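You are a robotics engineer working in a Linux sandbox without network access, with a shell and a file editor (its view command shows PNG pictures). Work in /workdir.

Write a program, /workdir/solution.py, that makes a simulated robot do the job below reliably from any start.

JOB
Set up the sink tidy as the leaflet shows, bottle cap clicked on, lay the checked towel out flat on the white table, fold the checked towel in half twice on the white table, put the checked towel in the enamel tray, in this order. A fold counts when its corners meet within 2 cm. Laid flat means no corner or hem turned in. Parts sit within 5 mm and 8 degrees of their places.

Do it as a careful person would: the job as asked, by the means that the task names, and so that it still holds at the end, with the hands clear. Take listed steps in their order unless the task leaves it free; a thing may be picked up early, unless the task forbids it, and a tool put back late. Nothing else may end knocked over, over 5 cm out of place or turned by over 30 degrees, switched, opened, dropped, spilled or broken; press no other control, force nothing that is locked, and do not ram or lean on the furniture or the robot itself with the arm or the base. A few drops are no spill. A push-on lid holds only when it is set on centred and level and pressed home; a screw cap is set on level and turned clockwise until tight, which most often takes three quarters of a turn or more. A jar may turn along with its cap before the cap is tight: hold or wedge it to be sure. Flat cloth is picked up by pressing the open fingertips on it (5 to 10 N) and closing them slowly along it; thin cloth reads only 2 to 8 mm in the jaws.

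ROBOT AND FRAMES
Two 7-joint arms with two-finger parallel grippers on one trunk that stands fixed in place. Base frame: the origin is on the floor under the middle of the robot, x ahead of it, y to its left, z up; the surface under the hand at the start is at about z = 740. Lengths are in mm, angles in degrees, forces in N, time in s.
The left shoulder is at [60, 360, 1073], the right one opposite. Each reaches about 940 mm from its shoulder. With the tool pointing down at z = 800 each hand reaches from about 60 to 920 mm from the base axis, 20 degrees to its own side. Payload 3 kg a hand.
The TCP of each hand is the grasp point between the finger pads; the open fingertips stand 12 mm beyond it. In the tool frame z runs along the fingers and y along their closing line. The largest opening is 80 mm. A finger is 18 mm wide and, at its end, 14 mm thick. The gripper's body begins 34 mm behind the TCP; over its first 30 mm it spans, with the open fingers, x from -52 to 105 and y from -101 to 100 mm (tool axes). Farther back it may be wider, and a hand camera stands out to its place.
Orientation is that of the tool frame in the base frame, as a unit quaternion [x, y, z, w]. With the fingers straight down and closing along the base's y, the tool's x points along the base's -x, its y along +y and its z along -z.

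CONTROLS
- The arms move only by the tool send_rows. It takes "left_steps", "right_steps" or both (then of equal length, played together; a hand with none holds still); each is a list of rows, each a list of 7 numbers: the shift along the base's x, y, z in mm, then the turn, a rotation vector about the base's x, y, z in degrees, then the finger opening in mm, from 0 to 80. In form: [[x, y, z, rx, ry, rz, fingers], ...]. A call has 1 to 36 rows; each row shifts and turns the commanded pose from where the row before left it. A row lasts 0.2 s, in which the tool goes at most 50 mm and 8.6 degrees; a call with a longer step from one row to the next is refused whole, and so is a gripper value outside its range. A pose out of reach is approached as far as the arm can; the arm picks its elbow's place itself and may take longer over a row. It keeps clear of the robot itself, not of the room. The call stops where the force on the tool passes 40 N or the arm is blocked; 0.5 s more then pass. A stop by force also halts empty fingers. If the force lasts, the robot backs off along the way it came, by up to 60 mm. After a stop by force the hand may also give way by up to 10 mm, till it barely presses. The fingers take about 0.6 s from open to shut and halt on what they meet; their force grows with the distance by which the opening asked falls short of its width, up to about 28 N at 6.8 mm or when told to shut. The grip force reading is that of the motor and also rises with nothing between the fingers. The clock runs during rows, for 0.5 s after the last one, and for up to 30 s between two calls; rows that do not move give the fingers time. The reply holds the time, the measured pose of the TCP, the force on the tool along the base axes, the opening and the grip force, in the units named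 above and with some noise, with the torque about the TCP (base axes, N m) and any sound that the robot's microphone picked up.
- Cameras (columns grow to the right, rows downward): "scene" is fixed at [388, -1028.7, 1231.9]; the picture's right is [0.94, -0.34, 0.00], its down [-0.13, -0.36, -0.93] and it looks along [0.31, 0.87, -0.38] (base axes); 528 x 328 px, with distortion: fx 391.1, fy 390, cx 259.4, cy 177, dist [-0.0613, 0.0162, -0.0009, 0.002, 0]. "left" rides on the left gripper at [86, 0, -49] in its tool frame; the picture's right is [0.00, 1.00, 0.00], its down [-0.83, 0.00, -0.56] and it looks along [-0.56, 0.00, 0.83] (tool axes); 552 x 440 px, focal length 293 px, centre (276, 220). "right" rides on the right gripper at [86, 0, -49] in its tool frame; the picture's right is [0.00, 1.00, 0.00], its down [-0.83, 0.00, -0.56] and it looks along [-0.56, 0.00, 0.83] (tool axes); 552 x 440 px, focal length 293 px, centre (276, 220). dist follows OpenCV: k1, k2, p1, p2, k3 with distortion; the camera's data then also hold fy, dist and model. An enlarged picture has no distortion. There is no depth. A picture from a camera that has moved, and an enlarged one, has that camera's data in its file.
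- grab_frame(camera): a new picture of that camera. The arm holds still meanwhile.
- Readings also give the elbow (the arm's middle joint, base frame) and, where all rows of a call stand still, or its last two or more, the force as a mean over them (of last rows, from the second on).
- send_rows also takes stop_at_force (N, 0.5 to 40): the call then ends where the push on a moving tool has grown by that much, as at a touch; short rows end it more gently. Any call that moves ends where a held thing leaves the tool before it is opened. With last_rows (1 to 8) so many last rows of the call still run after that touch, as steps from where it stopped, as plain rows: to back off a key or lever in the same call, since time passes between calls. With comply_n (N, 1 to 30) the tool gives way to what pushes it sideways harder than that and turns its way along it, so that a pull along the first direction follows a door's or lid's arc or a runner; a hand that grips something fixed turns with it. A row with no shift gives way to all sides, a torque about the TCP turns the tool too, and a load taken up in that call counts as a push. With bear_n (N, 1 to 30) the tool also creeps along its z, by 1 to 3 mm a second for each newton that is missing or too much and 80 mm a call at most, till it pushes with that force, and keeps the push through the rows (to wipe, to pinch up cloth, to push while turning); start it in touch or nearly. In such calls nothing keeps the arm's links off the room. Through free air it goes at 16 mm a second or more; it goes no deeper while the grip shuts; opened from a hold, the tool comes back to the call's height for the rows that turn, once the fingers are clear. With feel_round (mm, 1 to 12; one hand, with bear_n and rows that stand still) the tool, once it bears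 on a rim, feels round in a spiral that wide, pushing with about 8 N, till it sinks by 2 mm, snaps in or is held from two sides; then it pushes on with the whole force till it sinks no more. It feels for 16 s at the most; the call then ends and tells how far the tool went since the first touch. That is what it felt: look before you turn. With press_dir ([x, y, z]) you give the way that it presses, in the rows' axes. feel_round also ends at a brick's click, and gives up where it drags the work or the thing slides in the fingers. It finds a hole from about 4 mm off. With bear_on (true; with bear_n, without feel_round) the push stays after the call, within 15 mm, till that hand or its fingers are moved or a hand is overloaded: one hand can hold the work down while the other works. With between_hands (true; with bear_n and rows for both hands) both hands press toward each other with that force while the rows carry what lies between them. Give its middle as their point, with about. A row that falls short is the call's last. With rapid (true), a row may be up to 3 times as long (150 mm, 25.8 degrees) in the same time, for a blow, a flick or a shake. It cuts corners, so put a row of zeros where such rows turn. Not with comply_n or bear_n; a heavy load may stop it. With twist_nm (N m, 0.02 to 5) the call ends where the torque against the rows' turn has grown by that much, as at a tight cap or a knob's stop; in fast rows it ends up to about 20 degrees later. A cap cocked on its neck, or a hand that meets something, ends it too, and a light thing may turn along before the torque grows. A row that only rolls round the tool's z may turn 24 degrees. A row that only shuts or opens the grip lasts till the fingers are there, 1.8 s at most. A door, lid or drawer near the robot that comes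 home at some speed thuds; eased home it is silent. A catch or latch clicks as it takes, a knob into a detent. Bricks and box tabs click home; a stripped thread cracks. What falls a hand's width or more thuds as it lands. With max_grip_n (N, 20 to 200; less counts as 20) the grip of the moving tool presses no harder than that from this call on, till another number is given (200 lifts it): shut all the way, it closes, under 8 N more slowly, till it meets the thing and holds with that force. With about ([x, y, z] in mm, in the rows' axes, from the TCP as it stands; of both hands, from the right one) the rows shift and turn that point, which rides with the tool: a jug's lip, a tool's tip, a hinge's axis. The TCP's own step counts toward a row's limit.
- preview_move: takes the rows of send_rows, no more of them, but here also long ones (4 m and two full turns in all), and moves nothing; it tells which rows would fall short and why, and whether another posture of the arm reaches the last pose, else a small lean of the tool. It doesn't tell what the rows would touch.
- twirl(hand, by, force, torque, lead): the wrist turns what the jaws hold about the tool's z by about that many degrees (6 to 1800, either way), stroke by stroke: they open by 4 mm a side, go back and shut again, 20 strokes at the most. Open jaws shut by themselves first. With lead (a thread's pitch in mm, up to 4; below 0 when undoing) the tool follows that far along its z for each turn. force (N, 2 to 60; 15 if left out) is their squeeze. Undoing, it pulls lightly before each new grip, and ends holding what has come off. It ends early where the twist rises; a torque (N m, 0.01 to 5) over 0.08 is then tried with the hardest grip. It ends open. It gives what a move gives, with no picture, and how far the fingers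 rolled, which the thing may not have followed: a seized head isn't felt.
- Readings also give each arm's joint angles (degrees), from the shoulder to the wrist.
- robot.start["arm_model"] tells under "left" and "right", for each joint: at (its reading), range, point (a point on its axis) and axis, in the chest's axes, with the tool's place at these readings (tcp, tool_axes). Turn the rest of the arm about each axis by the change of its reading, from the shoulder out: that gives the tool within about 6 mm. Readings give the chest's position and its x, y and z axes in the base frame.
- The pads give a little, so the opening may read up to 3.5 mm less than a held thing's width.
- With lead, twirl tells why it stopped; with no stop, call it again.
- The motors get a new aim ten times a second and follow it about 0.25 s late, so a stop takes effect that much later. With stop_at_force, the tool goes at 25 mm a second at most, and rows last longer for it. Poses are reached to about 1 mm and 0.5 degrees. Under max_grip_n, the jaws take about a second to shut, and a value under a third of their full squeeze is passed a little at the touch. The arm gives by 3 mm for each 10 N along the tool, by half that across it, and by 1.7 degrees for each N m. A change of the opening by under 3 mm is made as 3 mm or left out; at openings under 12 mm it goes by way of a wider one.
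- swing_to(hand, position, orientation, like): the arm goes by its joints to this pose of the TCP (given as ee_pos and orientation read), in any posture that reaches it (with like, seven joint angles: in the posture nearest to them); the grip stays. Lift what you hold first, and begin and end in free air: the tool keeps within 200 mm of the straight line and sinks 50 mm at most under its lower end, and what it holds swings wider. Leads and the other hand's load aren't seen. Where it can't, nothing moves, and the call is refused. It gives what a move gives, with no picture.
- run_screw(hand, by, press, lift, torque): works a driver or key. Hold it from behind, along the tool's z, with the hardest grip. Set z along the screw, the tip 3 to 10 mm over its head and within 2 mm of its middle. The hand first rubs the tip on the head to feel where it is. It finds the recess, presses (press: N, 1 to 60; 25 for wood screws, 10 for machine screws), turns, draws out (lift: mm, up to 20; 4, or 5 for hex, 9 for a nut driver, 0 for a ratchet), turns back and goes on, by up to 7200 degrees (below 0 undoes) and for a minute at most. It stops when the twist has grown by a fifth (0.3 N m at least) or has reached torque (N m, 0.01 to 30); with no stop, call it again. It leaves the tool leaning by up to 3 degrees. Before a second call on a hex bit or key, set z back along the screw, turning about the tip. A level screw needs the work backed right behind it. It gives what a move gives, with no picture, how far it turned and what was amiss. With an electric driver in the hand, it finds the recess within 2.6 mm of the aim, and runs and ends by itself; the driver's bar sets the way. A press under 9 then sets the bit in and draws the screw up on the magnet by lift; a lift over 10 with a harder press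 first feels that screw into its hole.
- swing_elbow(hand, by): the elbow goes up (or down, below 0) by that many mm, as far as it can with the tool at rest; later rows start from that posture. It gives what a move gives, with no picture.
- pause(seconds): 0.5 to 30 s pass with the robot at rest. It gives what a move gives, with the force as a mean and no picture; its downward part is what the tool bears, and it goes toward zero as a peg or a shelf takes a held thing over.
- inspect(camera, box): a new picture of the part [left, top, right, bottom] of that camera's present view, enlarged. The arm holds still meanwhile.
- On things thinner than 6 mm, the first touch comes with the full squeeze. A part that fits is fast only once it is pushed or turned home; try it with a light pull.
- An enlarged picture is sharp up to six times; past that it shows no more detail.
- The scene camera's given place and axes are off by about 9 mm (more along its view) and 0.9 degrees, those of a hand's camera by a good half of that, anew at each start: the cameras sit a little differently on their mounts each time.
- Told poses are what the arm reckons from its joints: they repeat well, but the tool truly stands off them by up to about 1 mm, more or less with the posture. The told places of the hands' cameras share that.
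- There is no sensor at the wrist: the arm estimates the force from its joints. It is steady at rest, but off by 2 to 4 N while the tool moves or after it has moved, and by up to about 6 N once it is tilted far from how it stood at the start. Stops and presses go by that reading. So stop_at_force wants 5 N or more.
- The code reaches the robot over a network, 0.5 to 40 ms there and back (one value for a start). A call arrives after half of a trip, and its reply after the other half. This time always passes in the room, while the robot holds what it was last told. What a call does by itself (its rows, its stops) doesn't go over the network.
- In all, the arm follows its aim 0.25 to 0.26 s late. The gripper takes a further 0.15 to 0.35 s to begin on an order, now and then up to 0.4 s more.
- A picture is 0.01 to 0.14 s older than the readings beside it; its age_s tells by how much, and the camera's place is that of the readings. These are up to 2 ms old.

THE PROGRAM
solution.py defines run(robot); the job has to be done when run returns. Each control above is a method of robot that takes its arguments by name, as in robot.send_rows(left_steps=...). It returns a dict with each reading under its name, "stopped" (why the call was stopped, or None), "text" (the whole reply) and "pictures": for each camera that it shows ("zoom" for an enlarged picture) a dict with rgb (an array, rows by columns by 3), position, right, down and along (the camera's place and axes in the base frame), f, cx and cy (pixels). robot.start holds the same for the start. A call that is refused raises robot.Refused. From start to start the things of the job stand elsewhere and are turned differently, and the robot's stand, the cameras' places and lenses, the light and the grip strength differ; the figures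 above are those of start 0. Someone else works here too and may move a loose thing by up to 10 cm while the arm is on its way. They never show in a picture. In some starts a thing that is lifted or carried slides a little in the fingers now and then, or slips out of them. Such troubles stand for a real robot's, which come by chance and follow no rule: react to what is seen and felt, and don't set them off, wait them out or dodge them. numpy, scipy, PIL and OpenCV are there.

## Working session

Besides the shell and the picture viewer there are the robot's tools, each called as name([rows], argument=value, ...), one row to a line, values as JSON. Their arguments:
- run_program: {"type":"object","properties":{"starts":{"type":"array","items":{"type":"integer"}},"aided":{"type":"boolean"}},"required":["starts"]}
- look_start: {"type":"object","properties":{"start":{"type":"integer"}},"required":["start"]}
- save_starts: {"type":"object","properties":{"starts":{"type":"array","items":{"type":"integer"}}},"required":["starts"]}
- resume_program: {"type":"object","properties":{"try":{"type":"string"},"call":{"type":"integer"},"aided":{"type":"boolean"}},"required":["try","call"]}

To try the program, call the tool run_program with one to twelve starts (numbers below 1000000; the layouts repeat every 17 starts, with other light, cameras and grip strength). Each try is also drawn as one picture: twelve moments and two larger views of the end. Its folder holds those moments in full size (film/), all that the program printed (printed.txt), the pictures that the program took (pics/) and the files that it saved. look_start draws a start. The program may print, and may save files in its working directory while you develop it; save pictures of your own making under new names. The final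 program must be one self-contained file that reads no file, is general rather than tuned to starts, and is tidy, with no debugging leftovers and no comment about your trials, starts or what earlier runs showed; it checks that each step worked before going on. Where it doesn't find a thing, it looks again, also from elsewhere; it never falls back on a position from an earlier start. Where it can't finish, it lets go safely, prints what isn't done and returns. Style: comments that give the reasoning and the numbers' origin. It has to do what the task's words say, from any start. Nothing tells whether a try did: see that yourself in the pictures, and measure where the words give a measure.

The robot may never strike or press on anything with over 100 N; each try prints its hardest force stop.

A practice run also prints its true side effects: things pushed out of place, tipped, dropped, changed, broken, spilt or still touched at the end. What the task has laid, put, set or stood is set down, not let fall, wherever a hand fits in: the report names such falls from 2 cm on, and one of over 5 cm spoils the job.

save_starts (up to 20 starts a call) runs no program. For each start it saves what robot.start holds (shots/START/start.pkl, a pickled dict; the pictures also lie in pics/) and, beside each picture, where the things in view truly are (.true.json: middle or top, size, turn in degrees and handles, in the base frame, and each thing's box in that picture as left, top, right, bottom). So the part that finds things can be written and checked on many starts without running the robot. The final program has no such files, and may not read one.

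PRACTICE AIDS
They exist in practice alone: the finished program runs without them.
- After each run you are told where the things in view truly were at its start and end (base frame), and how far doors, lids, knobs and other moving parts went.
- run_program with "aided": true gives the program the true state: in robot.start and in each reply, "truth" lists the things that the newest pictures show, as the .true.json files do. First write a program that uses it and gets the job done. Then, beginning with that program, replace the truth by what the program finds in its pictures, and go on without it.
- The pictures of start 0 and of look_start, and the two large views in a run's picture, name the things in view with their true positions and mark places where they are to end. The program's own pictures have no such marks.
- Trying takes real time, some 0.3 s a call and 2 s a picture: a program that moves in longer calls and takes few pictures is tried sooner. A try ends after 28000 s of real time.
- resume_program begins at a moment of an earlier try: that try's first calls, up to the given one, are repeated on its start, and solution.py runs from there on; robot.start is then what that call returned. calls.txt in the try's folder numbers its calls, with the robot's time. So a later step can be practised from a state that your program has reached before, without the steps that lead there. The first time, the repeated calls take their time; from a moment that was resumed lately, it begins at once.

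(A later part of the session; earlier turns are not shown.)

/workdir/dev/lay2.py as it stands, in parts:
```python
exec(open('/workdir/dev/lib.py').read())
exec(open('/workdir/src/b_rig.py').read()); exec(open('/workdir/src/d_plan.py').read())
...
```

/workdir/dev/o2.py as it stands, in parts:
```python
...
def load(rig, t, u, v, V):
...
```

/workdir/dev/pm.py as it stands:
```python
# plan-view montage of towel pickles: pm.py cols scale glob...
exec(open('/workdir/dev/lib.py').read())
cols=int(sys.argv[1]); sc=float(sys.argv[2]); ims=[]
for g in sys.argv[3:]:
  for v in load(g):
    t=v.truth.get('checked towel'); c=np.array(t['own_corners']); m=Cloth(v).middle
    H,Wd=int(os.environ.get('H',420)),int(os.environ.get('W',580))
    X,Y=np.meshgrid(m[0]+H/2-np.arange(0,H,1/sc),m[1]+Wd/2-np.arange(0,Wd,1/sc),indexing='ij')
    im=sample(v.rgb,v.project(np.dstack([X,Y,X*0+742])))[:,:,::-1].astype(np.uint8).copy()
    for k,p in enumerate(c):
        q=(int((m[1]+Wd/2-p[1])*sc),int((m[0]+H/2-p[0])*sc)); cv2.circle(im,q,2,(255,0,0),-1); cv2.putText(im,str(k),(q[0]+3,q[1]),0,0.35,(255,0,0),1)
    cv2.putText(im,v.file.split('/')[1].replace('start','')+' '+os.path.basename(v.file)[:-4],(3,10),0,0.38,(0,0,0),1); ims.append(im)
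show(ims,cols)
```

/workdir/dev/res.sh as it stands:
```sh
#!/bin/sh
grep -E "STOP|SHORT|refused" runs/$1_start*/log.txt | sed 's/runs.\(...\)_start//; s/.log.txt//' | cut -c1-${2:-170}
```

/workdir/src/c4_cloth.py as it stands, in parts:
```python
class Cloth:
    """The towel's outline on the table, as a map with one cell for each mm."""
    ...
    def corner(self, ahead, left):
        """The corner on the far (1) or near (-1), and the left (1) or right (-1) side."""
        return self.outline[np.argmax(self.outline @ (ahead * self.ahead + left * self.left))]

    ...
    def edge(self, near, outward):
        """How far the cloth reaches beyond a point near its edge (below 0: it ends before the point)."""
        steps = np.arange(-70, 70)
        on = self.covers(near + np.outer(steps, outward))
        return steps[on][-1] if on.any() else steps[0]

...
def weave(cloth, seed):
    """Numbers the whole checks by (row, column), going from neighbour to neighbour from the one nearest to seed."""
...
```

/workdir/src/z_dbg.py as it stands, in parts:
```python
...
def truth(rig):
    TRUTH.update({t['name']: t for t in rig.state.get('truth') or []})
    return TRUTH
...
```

View /workdir/tmp/a.png

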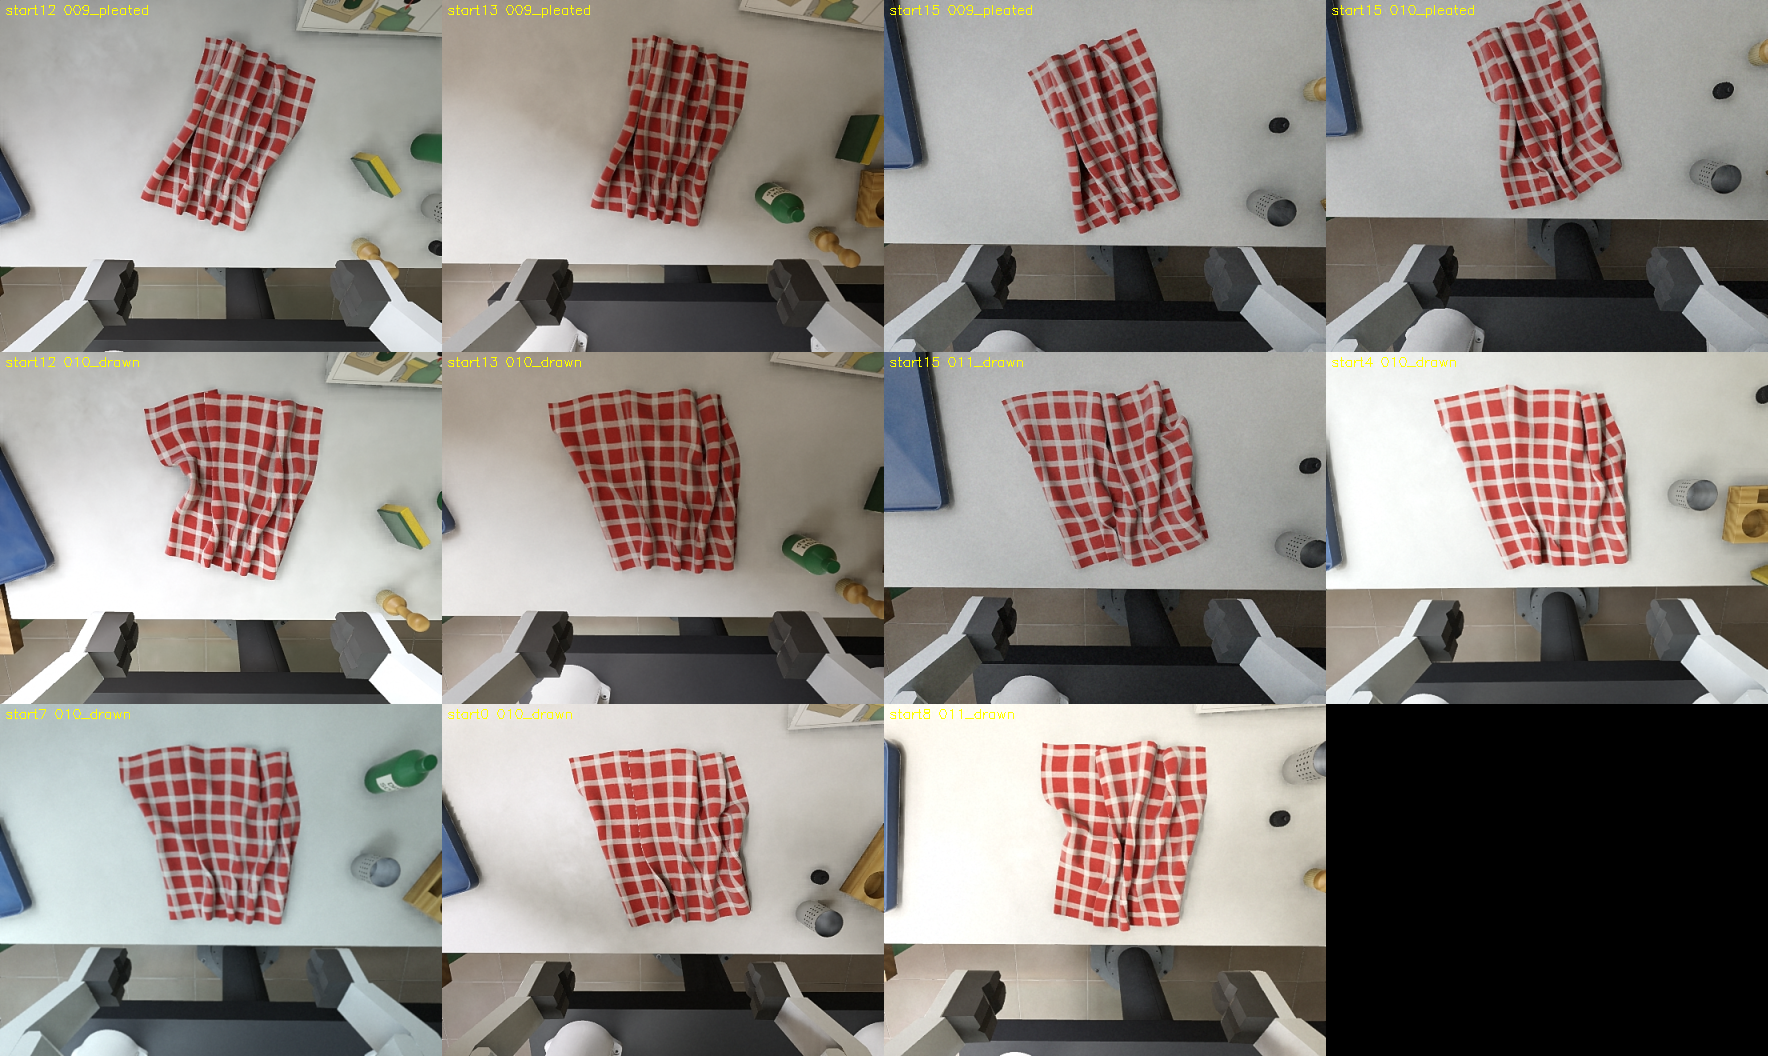

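```bash
cd /workdir; python3 - <<'EOF'
import pickle,glob
names={}
for f in glob.glob('runs/017_start*/*.pkl')[:400]:
    for t in pickle.load(open(f,'rb'))['truth'] or []:
        names.setdefault(t['name'],t)
for k,t in names.items(): print(k,{a:b for a,b in t.items() if a not in ('name','box','boxes')})
EOF
grep -h "tray \[" runs/032_start9/log.txt runs/034_start{3,9,10}/log.txt; python3 dev/pm.py 3 1 'runs/032_start9/film/*' ; ls runs/032_start9/film
```

```text
sink tidy {'centre': [581.0, -275.0, 756.0], 'size': [156.0, 110.0, 32.0], 'yaw': 75.0, 'tilt': 0, 'foot_top_z': [740.0, 772.0]}
dish sponge {'centre': [547.0, -265.0, 775.0], 'size': [84.0, 23.0, 58.0], 'yaw': 75.0, 'tilt': 0, 'foot_top_z': [746.0, 804.0]}
brush cup {'centre': [833.0, -188.0, 773.0], 'size': [54.0, 54.0, 66.0], 'yaw': 158.0, 'tilt': 0, 'foot_top_z': [740.0, 806.0]}
pot brush {'centre': [667.0, -513.0, 790.0], 'size': [42.0, 42.0, 101.0], 'yaw': 166.0, 'tilt': 0, 'foot_top_z': [740.0, 841.0]}
soap bottle {'centre': [564.0, -446.0, 797.0], 'size': [54.0, 54.0, 114.0], 'yaw': -83.0, 'tilt': 0, 'foot_top_z': [740.0, 854.0]}
bottle cap {'centre': [598.0, -522.0, 753.0], 'size': [30.0, 30.0, 27.0], 'yaw': 57.0, 'tilt': 0, 'foot_top_z': [740.0, 767.0]}
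checked towel {'centre': [678.0, 27.0, 753.0], 'corners': [[502.0, 136.0, 754.0], [527.0, -92.0, 741.0], [852.0, -75.0, 741.0], [831.0, 138.0, 742.0]], 'top_z': 780.0, 'own_corners': [[527.0, -92.0, 741.0], [852.0, -75.0, 741.0], [831.0, 138.0, 742.0], [501.0, 128.0, 741.0]], 'lies_open': 0.4}
white table {'top': [825.0, 20.0, 740.0], 'size': [1190.0, 730.0], 'yaw': 90.0}
towel tray {'top': [690.0, 390.0, 744.0], 'size': [229.0, 314.0], 'yaw': -78.0}
sink tidy leaflet {'centre': [1070.0, -190.0, 873.0], 'size': [420.0, 193.0, 265.0], 'yaw': -93.0, 'tilt': 0, 'foot_top_z': [740.0, 1005.0]}
enamel tray {'centre': [690.0, 390.0, 754.0], 'size': [235.0, 320.0, 28.0], 'yaw': -78.0, 'tilt': 0, 'foot_top_z': [740.0, 768.0]}
dishwasher sump leaflet {'centre': [1014.0, -240.0, 528.0], 'size': [420.0, 193.0, 265.0], 'yaw': -90.0, 'tilt': 0, 'foot_top_z': [395.0, 660.0]}
   MOVED tray [630. 354. 740. -98.   0.   0.] [630. 655. 740. -98.   0.   0.] 
   tray [630. 655. 740. -98.   0.   0.] [630.         654.83862052] -98.0
   MOVED tray [685. 376. 740. -90.   0.   0.] [684. 639. 740. -90.   0.   0.] 
   tray [684. 639. 740. -90.   0.   0.] [685.  638.5 740.  -90.    0.    0. ]
   MOVED tray [630. 354. 740. -98.   0.   0.] [630. 674. 740. -98.   0.   0.] 
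   tray [630. 674. 740. -98.   0.   0.] [630.         674.83862052 740.         -98.           0.
   MOVED tray [690. 390. 740. -78.   0.   0.] [690. 646. 740. -78.   0.   0.] 
   tray [690. 646. 740. -78.   0.   0.] [690.         645.19821362 740.         -78.           0.
00_0s.png
01_13s.png
02_26s.png
03_38s.png
04_55s.png
05_65s.png
06_71s.png
07_86s.png
08_97s.png
09_110s.png
10_123s.png
11_132s.pngTraceback (most recent call last):
  File "/workdir/dev/pm.py", line 5, in <module>
    for v in load(g):
             ~~~~^^^
  File "<string>", line 9, in load
_pickle.UnpicklingError: A load persistent id instruction was encountered, but no persistent_load function was specified.
```

```bash
cd /workdir; for r in 030 032 034; do dev/res.sh $r 230; done | awk '{$1=$1};1' | head -70; grep -A6 Traceback runs/032_start{9,13}/printed.txt | tail -8; tail -3 runs/032_start9/printed.txt
```

```text
0: unwind refused left it found no way there; nothing moved
1: unwind refused left it found no way there; nothing moved
1: SHORT [784.0, 20.0, 980.0, 0.0, -11.0, 6.0] ['right hand 4 (row 4: the arm is stretched; short by 3.0 mm and 2.0 degrees)']
1: SHORT [784.0, 20.0, 940.0, -0.0, -11.0, 6.0] ['right hand 2 (row 2: the arm is stretched; short by 10.0 mm and 5.0 degrees)']
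1: SHORT [784.0, 20.0, 795.0, 0.0, -11.0, 6.0] ['right hand 1 (row 1: the arm is stretched; short by 8.0 mm and 3.0 degrees)']
1: SHORT [784.0, 20.0, 756.0, 0.0, -11.0, 6.0] ['right hand 2 (row 2: the arm is stretched; short by 11.0 mm and 4.0 degrees)']
1: SHORT [643.0, 177.0, 1046.0, 131.0, 17.0, -2.0] ['right hand 4 (row 4: the arm is stretched; short by 7.0 mm and 0.0 degrees)']
1: SHORT [636.0, 178.0, 1075.0, 131.0, 17.0, -2.0] ['right hand 1 (row 1: the arm is stretched; short by 8.0 mm and 0.0 degrees)']
1: SHORT [635.0, 177.0, 1202.0, 131.0, 17.0, -2.0] ['right hand 1 (row 1: the arm is stretched; short by 29.0 mm and 0.0 degrees)']
12: unwind refused left it found no way there; nothing moved
13: STOP stopped in row 2 (left hand): the force on the tool passed its limit at 40 N (the readings [[442.0, 239.0, 755.0, -188.0, 0.0, -0.0]]
13: STOP stopped in row 2 (left hand): the force on the tool passed its limit at 40 N (the readings [[443.0, 239.0, 754.0, -188.0, 0.0, -0.0]]
13: STOP stopped in row 1 (left hand): the force on the tool passed its limit at 40 N (the readings [[443.0, 239.0, 754.0, -188.0, 0.0, -0.0]]
13: STOP stopped in row 2 (left hand): the force on the tool passed its limit at 40 N (the readings [[444.0, 239.0, 754.0, -188.0, 0.0, -0.0]]
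1: SHORT [786.0, -10.0, 752.0, 0.0, 0.0, 0.0] ['right hand 13 (row 13: the arm is stretched; short by 9.0 mm and 0.0 degrees)']
1: SHORT [560.0, 249.0, 1132.0, 180.0, 22.0, 0.0] ['right hand 6 (row 6: the arm is stretched; short by 16.0 mm and 7.0 degrees)']
12: unwind refused left it found no way there; nothing moved
13: SHORT [288.0, 5.0, 932.0, 90.0, 0.0, 0.0] ['right hand 4 (row 4: the arm would meet the other arm; short by 6.0 mm and 0.0 degrees)']
13: SHORT [300.0, 249.0, 1132.0, 180.0, 22.0, 0.0] ['right hand 2 (row 2: the arm would meet the other arm; short by 7.0 mm and 2.0 degrees)']
6: unwind refused left it found no way there; nothing moved
6: STOP stopped in row 3 (left hand): the held thing left the tool; the commanded pose is now the [[621.0, 231.0, 773.0, -94.0, 0.0, 0.0], [628.0, 49.0, 771.0, 86.0, -0.0, 0.0]]
9: SHORT [361.0, 223.0, 1132.0, 180.0, 22.0, 0.0] ['right hand 8 (row 8: the arm would meet the other arm; short by 10.0 mm and 3.0 degrees)']
1: SHORT [769.0, 84.0, 790.0, 91.0, 0.0, 0.0] ['right hand 2 (row 2: the arm is stretched; short by 16.0 mm and 2.0 degrees)']
1: SHORT [769.0, 84.0, 754.0, 91.0, 0.0, -0.0] ['right hand 1 (row 1: the arm is stretched; short by 7.0 mm and 0.0 degrees)']
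1: SHORT [765.0, 89.0, 790.0, 91.0, 0.0, 0.0] ['right hand 1 (row 1: the arm is stretched; short by 28.0 mm and 2.0 degrees)']
1: SHORT [765.0, 89.0, 755.0, 91.0, 0.0, -0.0] ['right hand 2 (row 2: the arm is stretched; short by 12.0 mm and 1.0 degrees)']
1: SHORT [760.0, 95.0, 790.0, 91.0, 0.0, 0.0] ['right hand 1 (row 1: the arm is stretched; short by 41.0 mm and 2.0 degrees)']
1: SHORT [760.0, 95.0, 755.0, 91.0, -0.0, 0.0] ['right hand 3 (row 3: the arm is stretched; short by 12.0 mm and 0.0 degrees)']
1: SHORT [760.0, 79.0, 964.0, 91.0, -3.0, -5.0] ['right hand 2 (row 2: the arm is stretched; short by 11.0 mm and 0.0 degrees)']
10: SHORT [790.0, -27.0, 753.0, 98.0, 0.0, 0.0] ['right hand 1 (row 1: the arm is stretched; short by 3.0 mm and 0.0 degrees)']
10: SHORT [825.0, 20.0, 790.0, 88.0, 0.0, 0.0] ['right hand 2 (row 2: the arm is stretched; short by 19.0 mm and 3.0 degrees)']
10: SHORT [825.0, 20.0, 754.0, 88.0, 0.0, -0.0] ['right hand 1 (row 1: the arm is stretched; short by 7.0 mm and 1.0 degrees)']
10: SHORT [820.0, 25.0, 790.0, 88.0, 0.0, 0.0] ['right hand 1 (row 1: the arm is stretched; short by 41.0 mm and 4.0 degrees)']
10: SHORT [820.0, 25.0, 755.0, 88.0, 0.0, 0.0] ['right hand 1 (row 1: the arm is stretched; short by 3.0 mm and 0.0 degrees)']
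10: SHORT [820.0, 17.0, 975.0, 88.0, -6.0, -11.0] ['right hand 2 (row 2: the arm is stretched; short by 20.0 mm and 0.0 degrees)']
10: SHORT [816.0, 31.0, 790.0, 88.0, 0.0, 0.0] ['right hand 1 (row 1: the arm is stretched; short by 31.0 mm and 3.0 degrees)']
10: SHORT [816.0, 31.0, 754.0, 88.0, -0.0, 0.0] ['right hand 2 (row 2: the arm is stretched; short by 12.0 mm and 1.0 degrees)']
10: SHORT [816.0, 17.0, 989.0, 88.0, -6.0, -10.0] ['right hand 2 (row 2: the arm is stretched; short by 20.0 mm and 0.0 degrees)']
12: unwind refused left it found no way there; nothing moved
12: STOP stopped in row 4 (right hand): the force on the tool passed its limit at 40 N (the reading [[529.0, 392.0, 757.0, -90.0, 0.0, 0.0], [529.0, 13.0, 754.0, 90.0, 0.0, -0.0]]
12: unwind refused left it found no way there; nothing moved
12: SHORT [436.0, -133.0, 950.0, -0.0, 0.0, 0.0] ['left hand 17 (row 17: joint 1 at its end (1 is at the shoulder); short by 23.0 mm and 0.0 degrees)']
12: unwind refused left it found no way there; nothing moved
13: unwind refused left it found no way there; nothing moved
15: SHORT [732.0, 90.0, 790.0, 105.0, 0.0, 0.0] ['right hand 4 (row 4: the arm is stretched; short by 13.0 mm and 0.0 degrees)']
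15: SHORT [732.0, 90.0, 755.0, 105.0, 0.0, -0.0] ['right hand 3 (row 3: the arm is stretched; short by 11.0 mm and 0.0 degrees)']
15: SHORT [725.0, 93.0, 754.0, 105.0, 0.0, 0.0] ['right hand 3 (row 3: the arm is stretched; short by 12.0 mm and 0.0 degrees)']
3: unwind refused left it found no way there; nothing moved
3: STOP stopped in row 4 (right hand): the force on the tool passed its limit at 40 N (the reading [[622.0, 402.0, 757.0, -90.0, 0.0, 0.0], [622.0, 60.0, 754.0, 90.0, -0.0, -0.0]]
3: SHORT [785.0, 46.0, 790.0, 90.0, 0.0, 0.0] ['right hand 2 (row 2: the arm is stretched; short by 24.0 mm and 3.0 degrees)']
3: SHORT [785.0, 46.0, 754.0, 90.0, -0.0, -0.0] ['right hand 2 (row 2: the arm is stretched; short by 11.0 mm and 1.0 degrees)']
3: SHORT [780.0, 51.0, 790.0, 90.0, 0.0, 0.0] ['right hand 1 (row 1: the arm is stretched; short by 29.0 mm and 2.0 degrees)']
3: SHORT [780.0, 51.0, 755.0, 90.0, 0.0, 0.0] ['right hand 2 (row 2: the arm is stretched; short by 12.0 mm and 1.0 degrees)']
3: SHORT [776.0, 57.0, 790.0, 90.0, 0.0, 0.0] ['right hand 1 (row 1: the arm is stretched; short by 44.0 mm and 2.0 degrees)']
3: SHORT [776.0, 57.0, 755.0, 90.0, -0.0, 0.0] ['right hand 4 (row 4: the arm is stretched; short by 11.0 mm and 0.0 degrees)']
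3: SHORT [776.0, 45.0, 960.0, 90.0, -2.0, -4.0] ['right hand 2 (row 2: the arm is stretched; short by 10.0 mm and 0.0 degrees)']
8: SHORT [781.0, 8.0, 752.0, 19.0, 0.0, 0.0] ['right hand 7 (row 7: the arm is stretched; short by 4.0 mm and 0.0 degrees)']
8: STOP stopped in row 4 (left hand): the force on the tool passed its limit at 40 N (the readings [[546.0, 413.0, 754.0, -90.0, 0.0, -0.0], [545.0, 31.0, 756.0, 90.0, -0.0, 0.0]]
8: unwind refused left it found no way there; nothing moved
8: unwind refused left it found no way there; nothing moved
--
runs/032_start13/printed.txt:B pass 0.96 z755 a168 n130 [516, 333, 507, 323]; Traceback (most recent call last):
runs/032_start13/printed.txt-  File "<frozen runpy>", line 203, in _run_module_as_main
runs/032_start13/printed.txt-  File "<frozen runpy>", line 88, in _run_code
runs/032_start13/printed.txt-    got = runpy.run_path("solution.py")["run"](Robot())
runs/032_start13/printed.txt-  File "solution.py", line 856, in run
runs/032_start13/printed.txt-    towel(rig)
Refused: it found no way there; nothing moved
```

```bash
cd /workdir; cat > dev/t1.py <<'EOF'
exec(open('/workdir/dev/lib.py').read())
ims=[]
for v in load('runs/032_start*/*_far.pkl')+load('runs/032_start*/*_pass.pkl')+load('runs/034_start*/*_flat.pkl'):
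    c=Cloth(v,1.5); t=np.array(v.truth['checked towel']['own_corners']); S=[round(np.linalg.norm(t[i]-t[i-1])) for i in range(4)]
    net=weave(c,c.middle); ok=net.shape[:2]==(8,12) and np.isfinite(net).all()
    out=f"{v.file[5:]:32} {S} z{v.truth['checked towel']['top_z']:.0f} whole {c.whole} net {net.shape[:2]} nan {np.isnan(net[...,0]).sum()}"
    if ok:
        cor=[round(np.linalg.norm(c.corner(a,l)-net[-(a>0),-(l>0)])) for a,l in ((-1,-1),(1,-1),(1,1),(-1,1))]
        ed=[[c.edge(p,d) for p in line] for line,d in ((net[0],-c.ahead),(net[-1],c.ahead),(net[:,0],-c.left),(net[:,-1],c.left))]
        sp=[np.linalg.norm(np.diff(net,axis=k),axis=2) for k in (0,1)]
        out+=f" cor {cor} edges {[(int(min(e)),int(max(e))) for e in ed]} sp {[(round(s.min()),round(s.max())) for s in sp]}"
    print(out)
EOF
python3 dev/t1.py
```

```text
032_start0/015_far.pkl           [510, 353, 512, 350] z747 whole True net (8, 12) nan 0 cor [58, 50, 38, 51] edges [(42, 44), (31, 32), (43, 46), (32, 33)] sp [(37, 40), (38, 41)]
032_start1/016_far.pkl           [512, 354, 516, 353] z745 whole True net (8, 12) nan 0 cor [60, 54, 43, 51] edges [(43, 45), (32, 33), (44, 47), (31, 33)] sp [(38, 42), (39, 42)]
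032_start12/015_far.pkl          [511, 355, 516, 353] z744 whole True net (8, 12) nan 0 cor [60, 54, 43, 52] edges [(43, 45), (32, 33), (44, 46), (32, 34)] sp [(38, 41), (39, 42)]
032_start15/017_far.pkl          [513, 354, 485, 343] z755 whole True net (8, 12) nan 0 cor [60, 56, 29, 52] edges [(43, 45), (30, 33), (43, 47), (15, 35)] sp [(37, 41), (38, 41)]
032_start15/019_far.pkl          [514, 355, 486, 342] z755 whole True net (8, 12) nan 0 cor [59, 56, 29, 52] edges [(43, 46), (30, 33), (42, 47), (14, 35)] sp [(38, 41), (38, 41)]
032_start15/025_far.pkl          [513, 352, 486, 339] z755 whole True net (8, 12) nan 0 cor [59, 57, 29, 52] edges [(44, 45), (30, 34), (44, 46), (14, 36)] sp [(38, 41), (38, 41)]
032_start15/027_far.pkl          [513, 352, 486, 340] z755 whole True net (8, 12) nan 1
032_start4/015_far.pkl           [512, 355, 514, 353] z745 whole True net (8, 12) nan 0 cor [58, 53, 41, 50] edges [(42, 44), (30, 32), (42, 46), (31, 33)] sp [(37, 41), (38, 41)]
032_start7/016_far.pkl           [513, 354, 516, 352] z744 whole True net (8, 12) nan 0 cor [58, 52, 41, 50] edges [(42, 44), (29, 32), (42, 44), (30, 33)] sp [(37, 41), (38, 41)]
032_start0/013_pass.pkl          [509, 339, 495, 341] z758 whole True net (8, 12) nan 0 cor [58, 33, 31, 52] edges [(42, 44), (23, 32), (42, 45), (32, 33)] sp [(36, 40), (37, 40)]
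032_start1/014_pass.pkl          [512, 342, 496, 309] z761 whole True net (8, 12) nan 5
032_start12/013_pass.pkl         [510, 348, 498, 321] z774 whole True net (8, 12) nan 4
032_start13/013_pass.pkl         [516, 333, 507, 323] z755 whole False net (8, 13) nan 7
032_start15/015_pass.pkl         [515, 296, 453, 271] z772 whole True net (7, 12) nan 1
032_start15/023_pass.pkl         [517, 349, 477, 338] z755 whole False net (7, 12) nan 0
032_start4/013_pass.pkl          [511, 347, 500, 327] z758 whole False net (8, 12) nan 13
032_start7/014_pass.pkl          [518, 353, 484, 352] z756 whole False net (8, 12) nan 12
032_start9/013_pass.pkl          [515, 331, 506, 335] z757 whole False net (7, 12) nan 0
034_start0/011_flat.pkl          [507, 348, 505, 347] z749 whole True net (8, 12) nan 1
034_start0/012_flat.pkl          [504, 294, 480, 347] z756 whole True net (8, 12) nan 0 cor [57, 36, 39, 51] edges [(43, 44), (14, 31), (19, 45), (31, 33)] sp [(36, 40), (37, 40)]
034_start1/012_flat.pkl          [509, 311, 505, 349] z772 whole True net (8, 12) nan 12
034_start10/012_flat.pkl         [512, 348, 505, 347] z755 whole True net (8, 12) nan 2
034_start12/011_flat.pkl         [511, 351, 509, 347] z749 whole False net (8, 12) nan 0 cor [59, 48, 39, 52] edges [(43, 45), (13, 32), (41, 46), (30, 34)] sp [(37, 42), (38, 41)]
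034_start3/012_flat.pkl          [512, 343, 502, 347] z752 whole False net (8, 12) nan 1
034_start6/011_flat.pkl          [438, 352, 475, 339] z769 whole True net (8, 11) nan 0
034_start6/012_flat.pkl          [450, 347, 432, 343] z770 whole True net (8, 11) nan 3
034_start8/012_flat.pkl          [511, 351, 508, 348] z748 whole False net (8, 12) nan 1
```

```bash
cd /workdir; ls; ls src dev; wc -l src/* dev/*.py; cat src/a_head.py src/b_rig.py
```

```text
__pycache__
dev
pics
runs
shots
solution.py
src
start0
tmp
dev:
base.py
clear.py
e1.py
e2.py
e3.py
e4.py
e5.py
e6.py
e7.py
e8.py
e9.py
f1.py
f2.py
f3.py
f4.py
g1.py
h0.py
h1.py
h2.py
h3.py
k0.py
k1.py
k2.py
k3.py
k4.py
last.sh
lay2.py
layouts.py
lib.py
m0.py
m1.py
mk.sh
mont.py
n1.py
n2.py
o1.py
o2.py
o2r.py
o3.py
o3r.py
p1.py
p2.py
pk.py
pm.py
q1.py
r.py
res.sh
t1.py

src:
a_head.py
b_rig.py
c1_shapes.py
c2_view.py
c4_cloth.py
d_plan.py
z_dbg.py
    44 src/a_head.py
   113 src/b_rig.py
   122 src/c1_shapes.py
   126 src/c2_view.py
    70 src/c4_cloth.py
    44 src/d_plan.py
    27 src/z_dbg.py
   115 dev/base.py
    18 dev/clear.py
    18 dev/e1.py
    25 dev/e2.py
    47 dev/e3.py
    46 dev/e4.py
    13 dev/e5.py
    11 dev/e6.py
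    49 dev/e7.py
    55 dev/e8.py
    22 dev/e9.py
    46 dev/f1.py
    91 dev/f2.py
    89 dev/f3.py
    12 dev/f4.py
   212 dev/g1.py
    93 dev/h0.py
   142 dev/h1.py
   180 dev/h2.py
   194 dev/h3.py
    74 dev/k0.py
    90 dev/k1.py
    56 dev/k2.py
   113 dev/k3.py
   144 dev/k4.py
    31 dev/lay2.py
    44 dev/layouts.py
    43 dev/lib.py
   132 dev/m0.py
    67 dev/m1.py
    17 dev/mont.py
    27 dev/n1.py
    18 dev/n2.py
    34 dev/o1.py
    49 dev/o2.py
     5 dev/o2r.py
    26 dev/o3.py
     4 dev/o3r.py
    28 dev/p1.py
    20 dev/p2.py
    11 dev/pk.py
    13 dev/pm.py
    23 dev/q1.py
     3 dev/r.py
    12 dev/t1.py
  3108 total
import cv2
import numpy as np
from scipy import ndimage
from scipy.optimize import least_squares
from scipy.spatial.transform import Rotation

TABLE = 740.0
HANDS = ('left', 'right')
SHOULDER = {'left': np.array([60.0, 360.0]), 'right': np.array([60.0, -360.0])}
SHOULDER_HEIGHT = 1073.0
FINGERS_DOWN = Rotation.from_quat([0, 1, 0, 0])
CAMERA_AT = np.array([86.0, 0.0, -49.0])
CAMERA_AXES = np.array([[0, 1, 0], [-0.8255, 0, -0.5644], [-0.5644, 0, 0.8255]]).T  # right, down, along


class GiveUp(Exception):
    """A step could not be done."""


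def heading(degrees):
    return np.array([np.cos(np.radians(degrees)), np.sin(np.radians(degrees))])


def bearing(vector):
    return np.degrees(np.arctan2(vector[1], vector[0]))


def wrap(angle, middle=0.0, period=360.0):
    """The angle, changed by whole periods to lie nearest to middle."""
    return (angle - middle + period / 2) % period - period / 2 + middle


def unit(vector):
    return vector / np.linalg.norm(vector)


def pose(xy, z, yaw, pitch=0.0, roll=0.0):
    return np.array([xy[0], xy[1], z, yaw, pitch, roll], float)


def attitude(at):
    return Rotation.from_euler('ZYX', at[3:], degrees=True) * FINGERS_DOWN


class Rig:
    """The robot, with the newest readings and the pose each hand was last told."""

    def __init__(self, robot):
        self.robot = robot
        self.state = dict(robot.start)
        self.aim = {hand: self.measured(hand) for hand in HANDS}
        self.grip = {hand: min(80.0, self.width(hand)) for hand in HANDS}

    def call(self, name, **arguments):
        reply = getattr(self.robot, name)(**arguments)
        self.state.update(reply)
        return reply

    def measured(self, hand):
        at = np.array(self.state[hand + '_ee_pos'], float)
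        turn = Rotation.from_quat(self.state[hand + '_orientation']) * FINGERS_DOWN.inv()
        yaw, pitch, roll = turn.as_euler('ZYX', degrees=True)
        return pose(at, at[2], wrap(yaw, middle_yaw(hand, at)), pitch, roll)

    def force(self, hand):
        return np.array(self.state[hand + '_wrist_force'], float)

    def width(self, hand):
        return self.state[hand + '_grip_width']

    def rows(self, legs):
        """Rows along straight legs; a leg is a dict of goals by hand, with its step in mm a row."""
        hands = [hand for hand in HANDS if any(hand in leg for leg in legs)]
        at = {hand: self.aim[hand] for hand in hands}
        rows = {hand: [] for hand in hands}
        for leg in legs:
            way = {hand: leg.get(hand, at[hand]) - at[hand] for hand in hands}
            count = max(max(np.linalg.norm(w[:3]) / leg.get('step', 45), np.abs(w[3:]).sum() / 8.2, 1)
                        for w in way.values())
            count = int(np.ceil(count))
            for hand in hands:
                for _ in range(count):
                    goal = at[hand] + way[hand] / count
                    turn = (attitude(goal) * attitude(at[hand]).inv()).as_rotvec(degrees=True)
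                    rows[hand].append([float(v) for v in (*(goal - at[hand])[:3], *turn, self.grip[hand])])
                    at[hand] = goal
        for hand in hands:  # the arm follows late, and is to be at rest when the call returns
            rows[hand].append([0.0] * 6 + [self.grip[hand]])
        return rows, at

    def move(self, *legs, **options):
        """Runs the legs; returns why the motion was stopped, or None."""
        rows, goals = self.rows(legs)
        stopped = None
        for first in range(0, len(next(iter(rows.values()))), 36):
            steps = {hand + '_steps': rows[hand][first:first + 36] for hand in rows}
            reply = self.call('send_rows', **steps, **options)
            stopped = reply['stopped']
            if 'short' in reply['text']: log('   SHORT', np.round(goals[hand_ := list(goals)[-1]]).tolist(), [l[:10] + l[62:150] for l in reply['text'].split('\n') if 'short' in l])
            if stopped:
                if 'as was asked' not in stopped: log('   STOP', stopped[:90], np.round([self.measured(h) for h in goals]).tolist())
                break
        for hand, goal in goals.items():
            reached = np.linalg.norm(self.measured(hand)[:3] - goal[:3]) < 6
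            self.aim[hand] = goal if reached and not stopped else self.measured(hand)
        return stopped

    def go(self, hand, goal, step=45, **options):
        return self.move({hand: goal, 'step': step}, **options)

    def shift(self, hands, by, step=45, **options):
        leg = {hand: self.aim[hand] + np.r_[by, 0, 0, 0] for hand in hands}
        return self.move({**leg, 'step': step}, **options)

    def unwind(self, hand):
        """Long runs of rows let the elbow drift sideways, toward the joints' stops; this sets it upright."""
        at = self.aim[hand]
        joints, upright = np.array(self.state[hand + '_joint angles']), upright_joints(hand, at)
        if np.abs(joints - upright)[[0, 2]].max() > 22:
            try:
                self.call('swing_to', hand=hand, position=at[:3].tolist(), orientation=attitude(at).as_quat().tolist(),
                          like=upright.tolist())
            except self.robot.Refused as e:
                log('   unwind refused', hand, str(e)[:200])

    def jaws(self, hands, openings, **options):
        """One row for each opening, with the hands at rest."""
        steps = {hand + '_steps': [[0.0] * 6 + [float(w)] for w in openings] for hand in hands}
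        self.grip.update({hand: float(openings[-1]) for hand in hands})
        return self.call('send_rows', **steps, **options)['stopped']


def middle_yaw(hand, xy):
    """The yaw at the middle of the last joint's range (-209 to 119 degrees)."""
    return bearing(xy[:2] - SHOULDER[hand]) + (45 if hand == 'right' else -45)


def wrist_of(hand, at):
    """The wrist from the shoulder. By the arm model it lies 210 mm behind the TCP and 88 mm to the near side."""
    axis = attitude(at).apply([0, 0, 1])
    arm = at[:3] - 210 * axis - np.r_[SHOULDER[hand], SHOULDER_HEIGHT]
    return arm - 88 * unit(arm - (arm @ axis) * axis)


def upright_joints(hand, at):
    """Roughly the joint angles for a pose with the elbow on top; the links are 327 and 393 mm long."""
    wrist = wrist_of(hand, at)
    span = np.clip(np.linalg.norm(wrist), 220, 715)
    shoulder = (np.degrees(np.arccos(wrist[2] / np.linalg.norm(wrist)))
                - np.degrees(np.arccos((327 ** 2 + span ** 2 - 393 ** 2) / (2 * 327 * span))) - 14.6)
    elbow = 26.8 + np.degrees(np.arccos((span ** 2 - 327 ** 2 - 393 ** 2) / (2 * 327 * 393)))
    lean = at[4] * np.cos(np.radians(at[3] - bearing(wrist)))
    mirror = 1 if hand == 'right' else -1
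    return np.array([mirror * bearing(wrist), shoulder, 0, elbow, 0, 180 - shoulder - elbow + lean,
                     mirror * (bearing(wrist) - at[3])])
```

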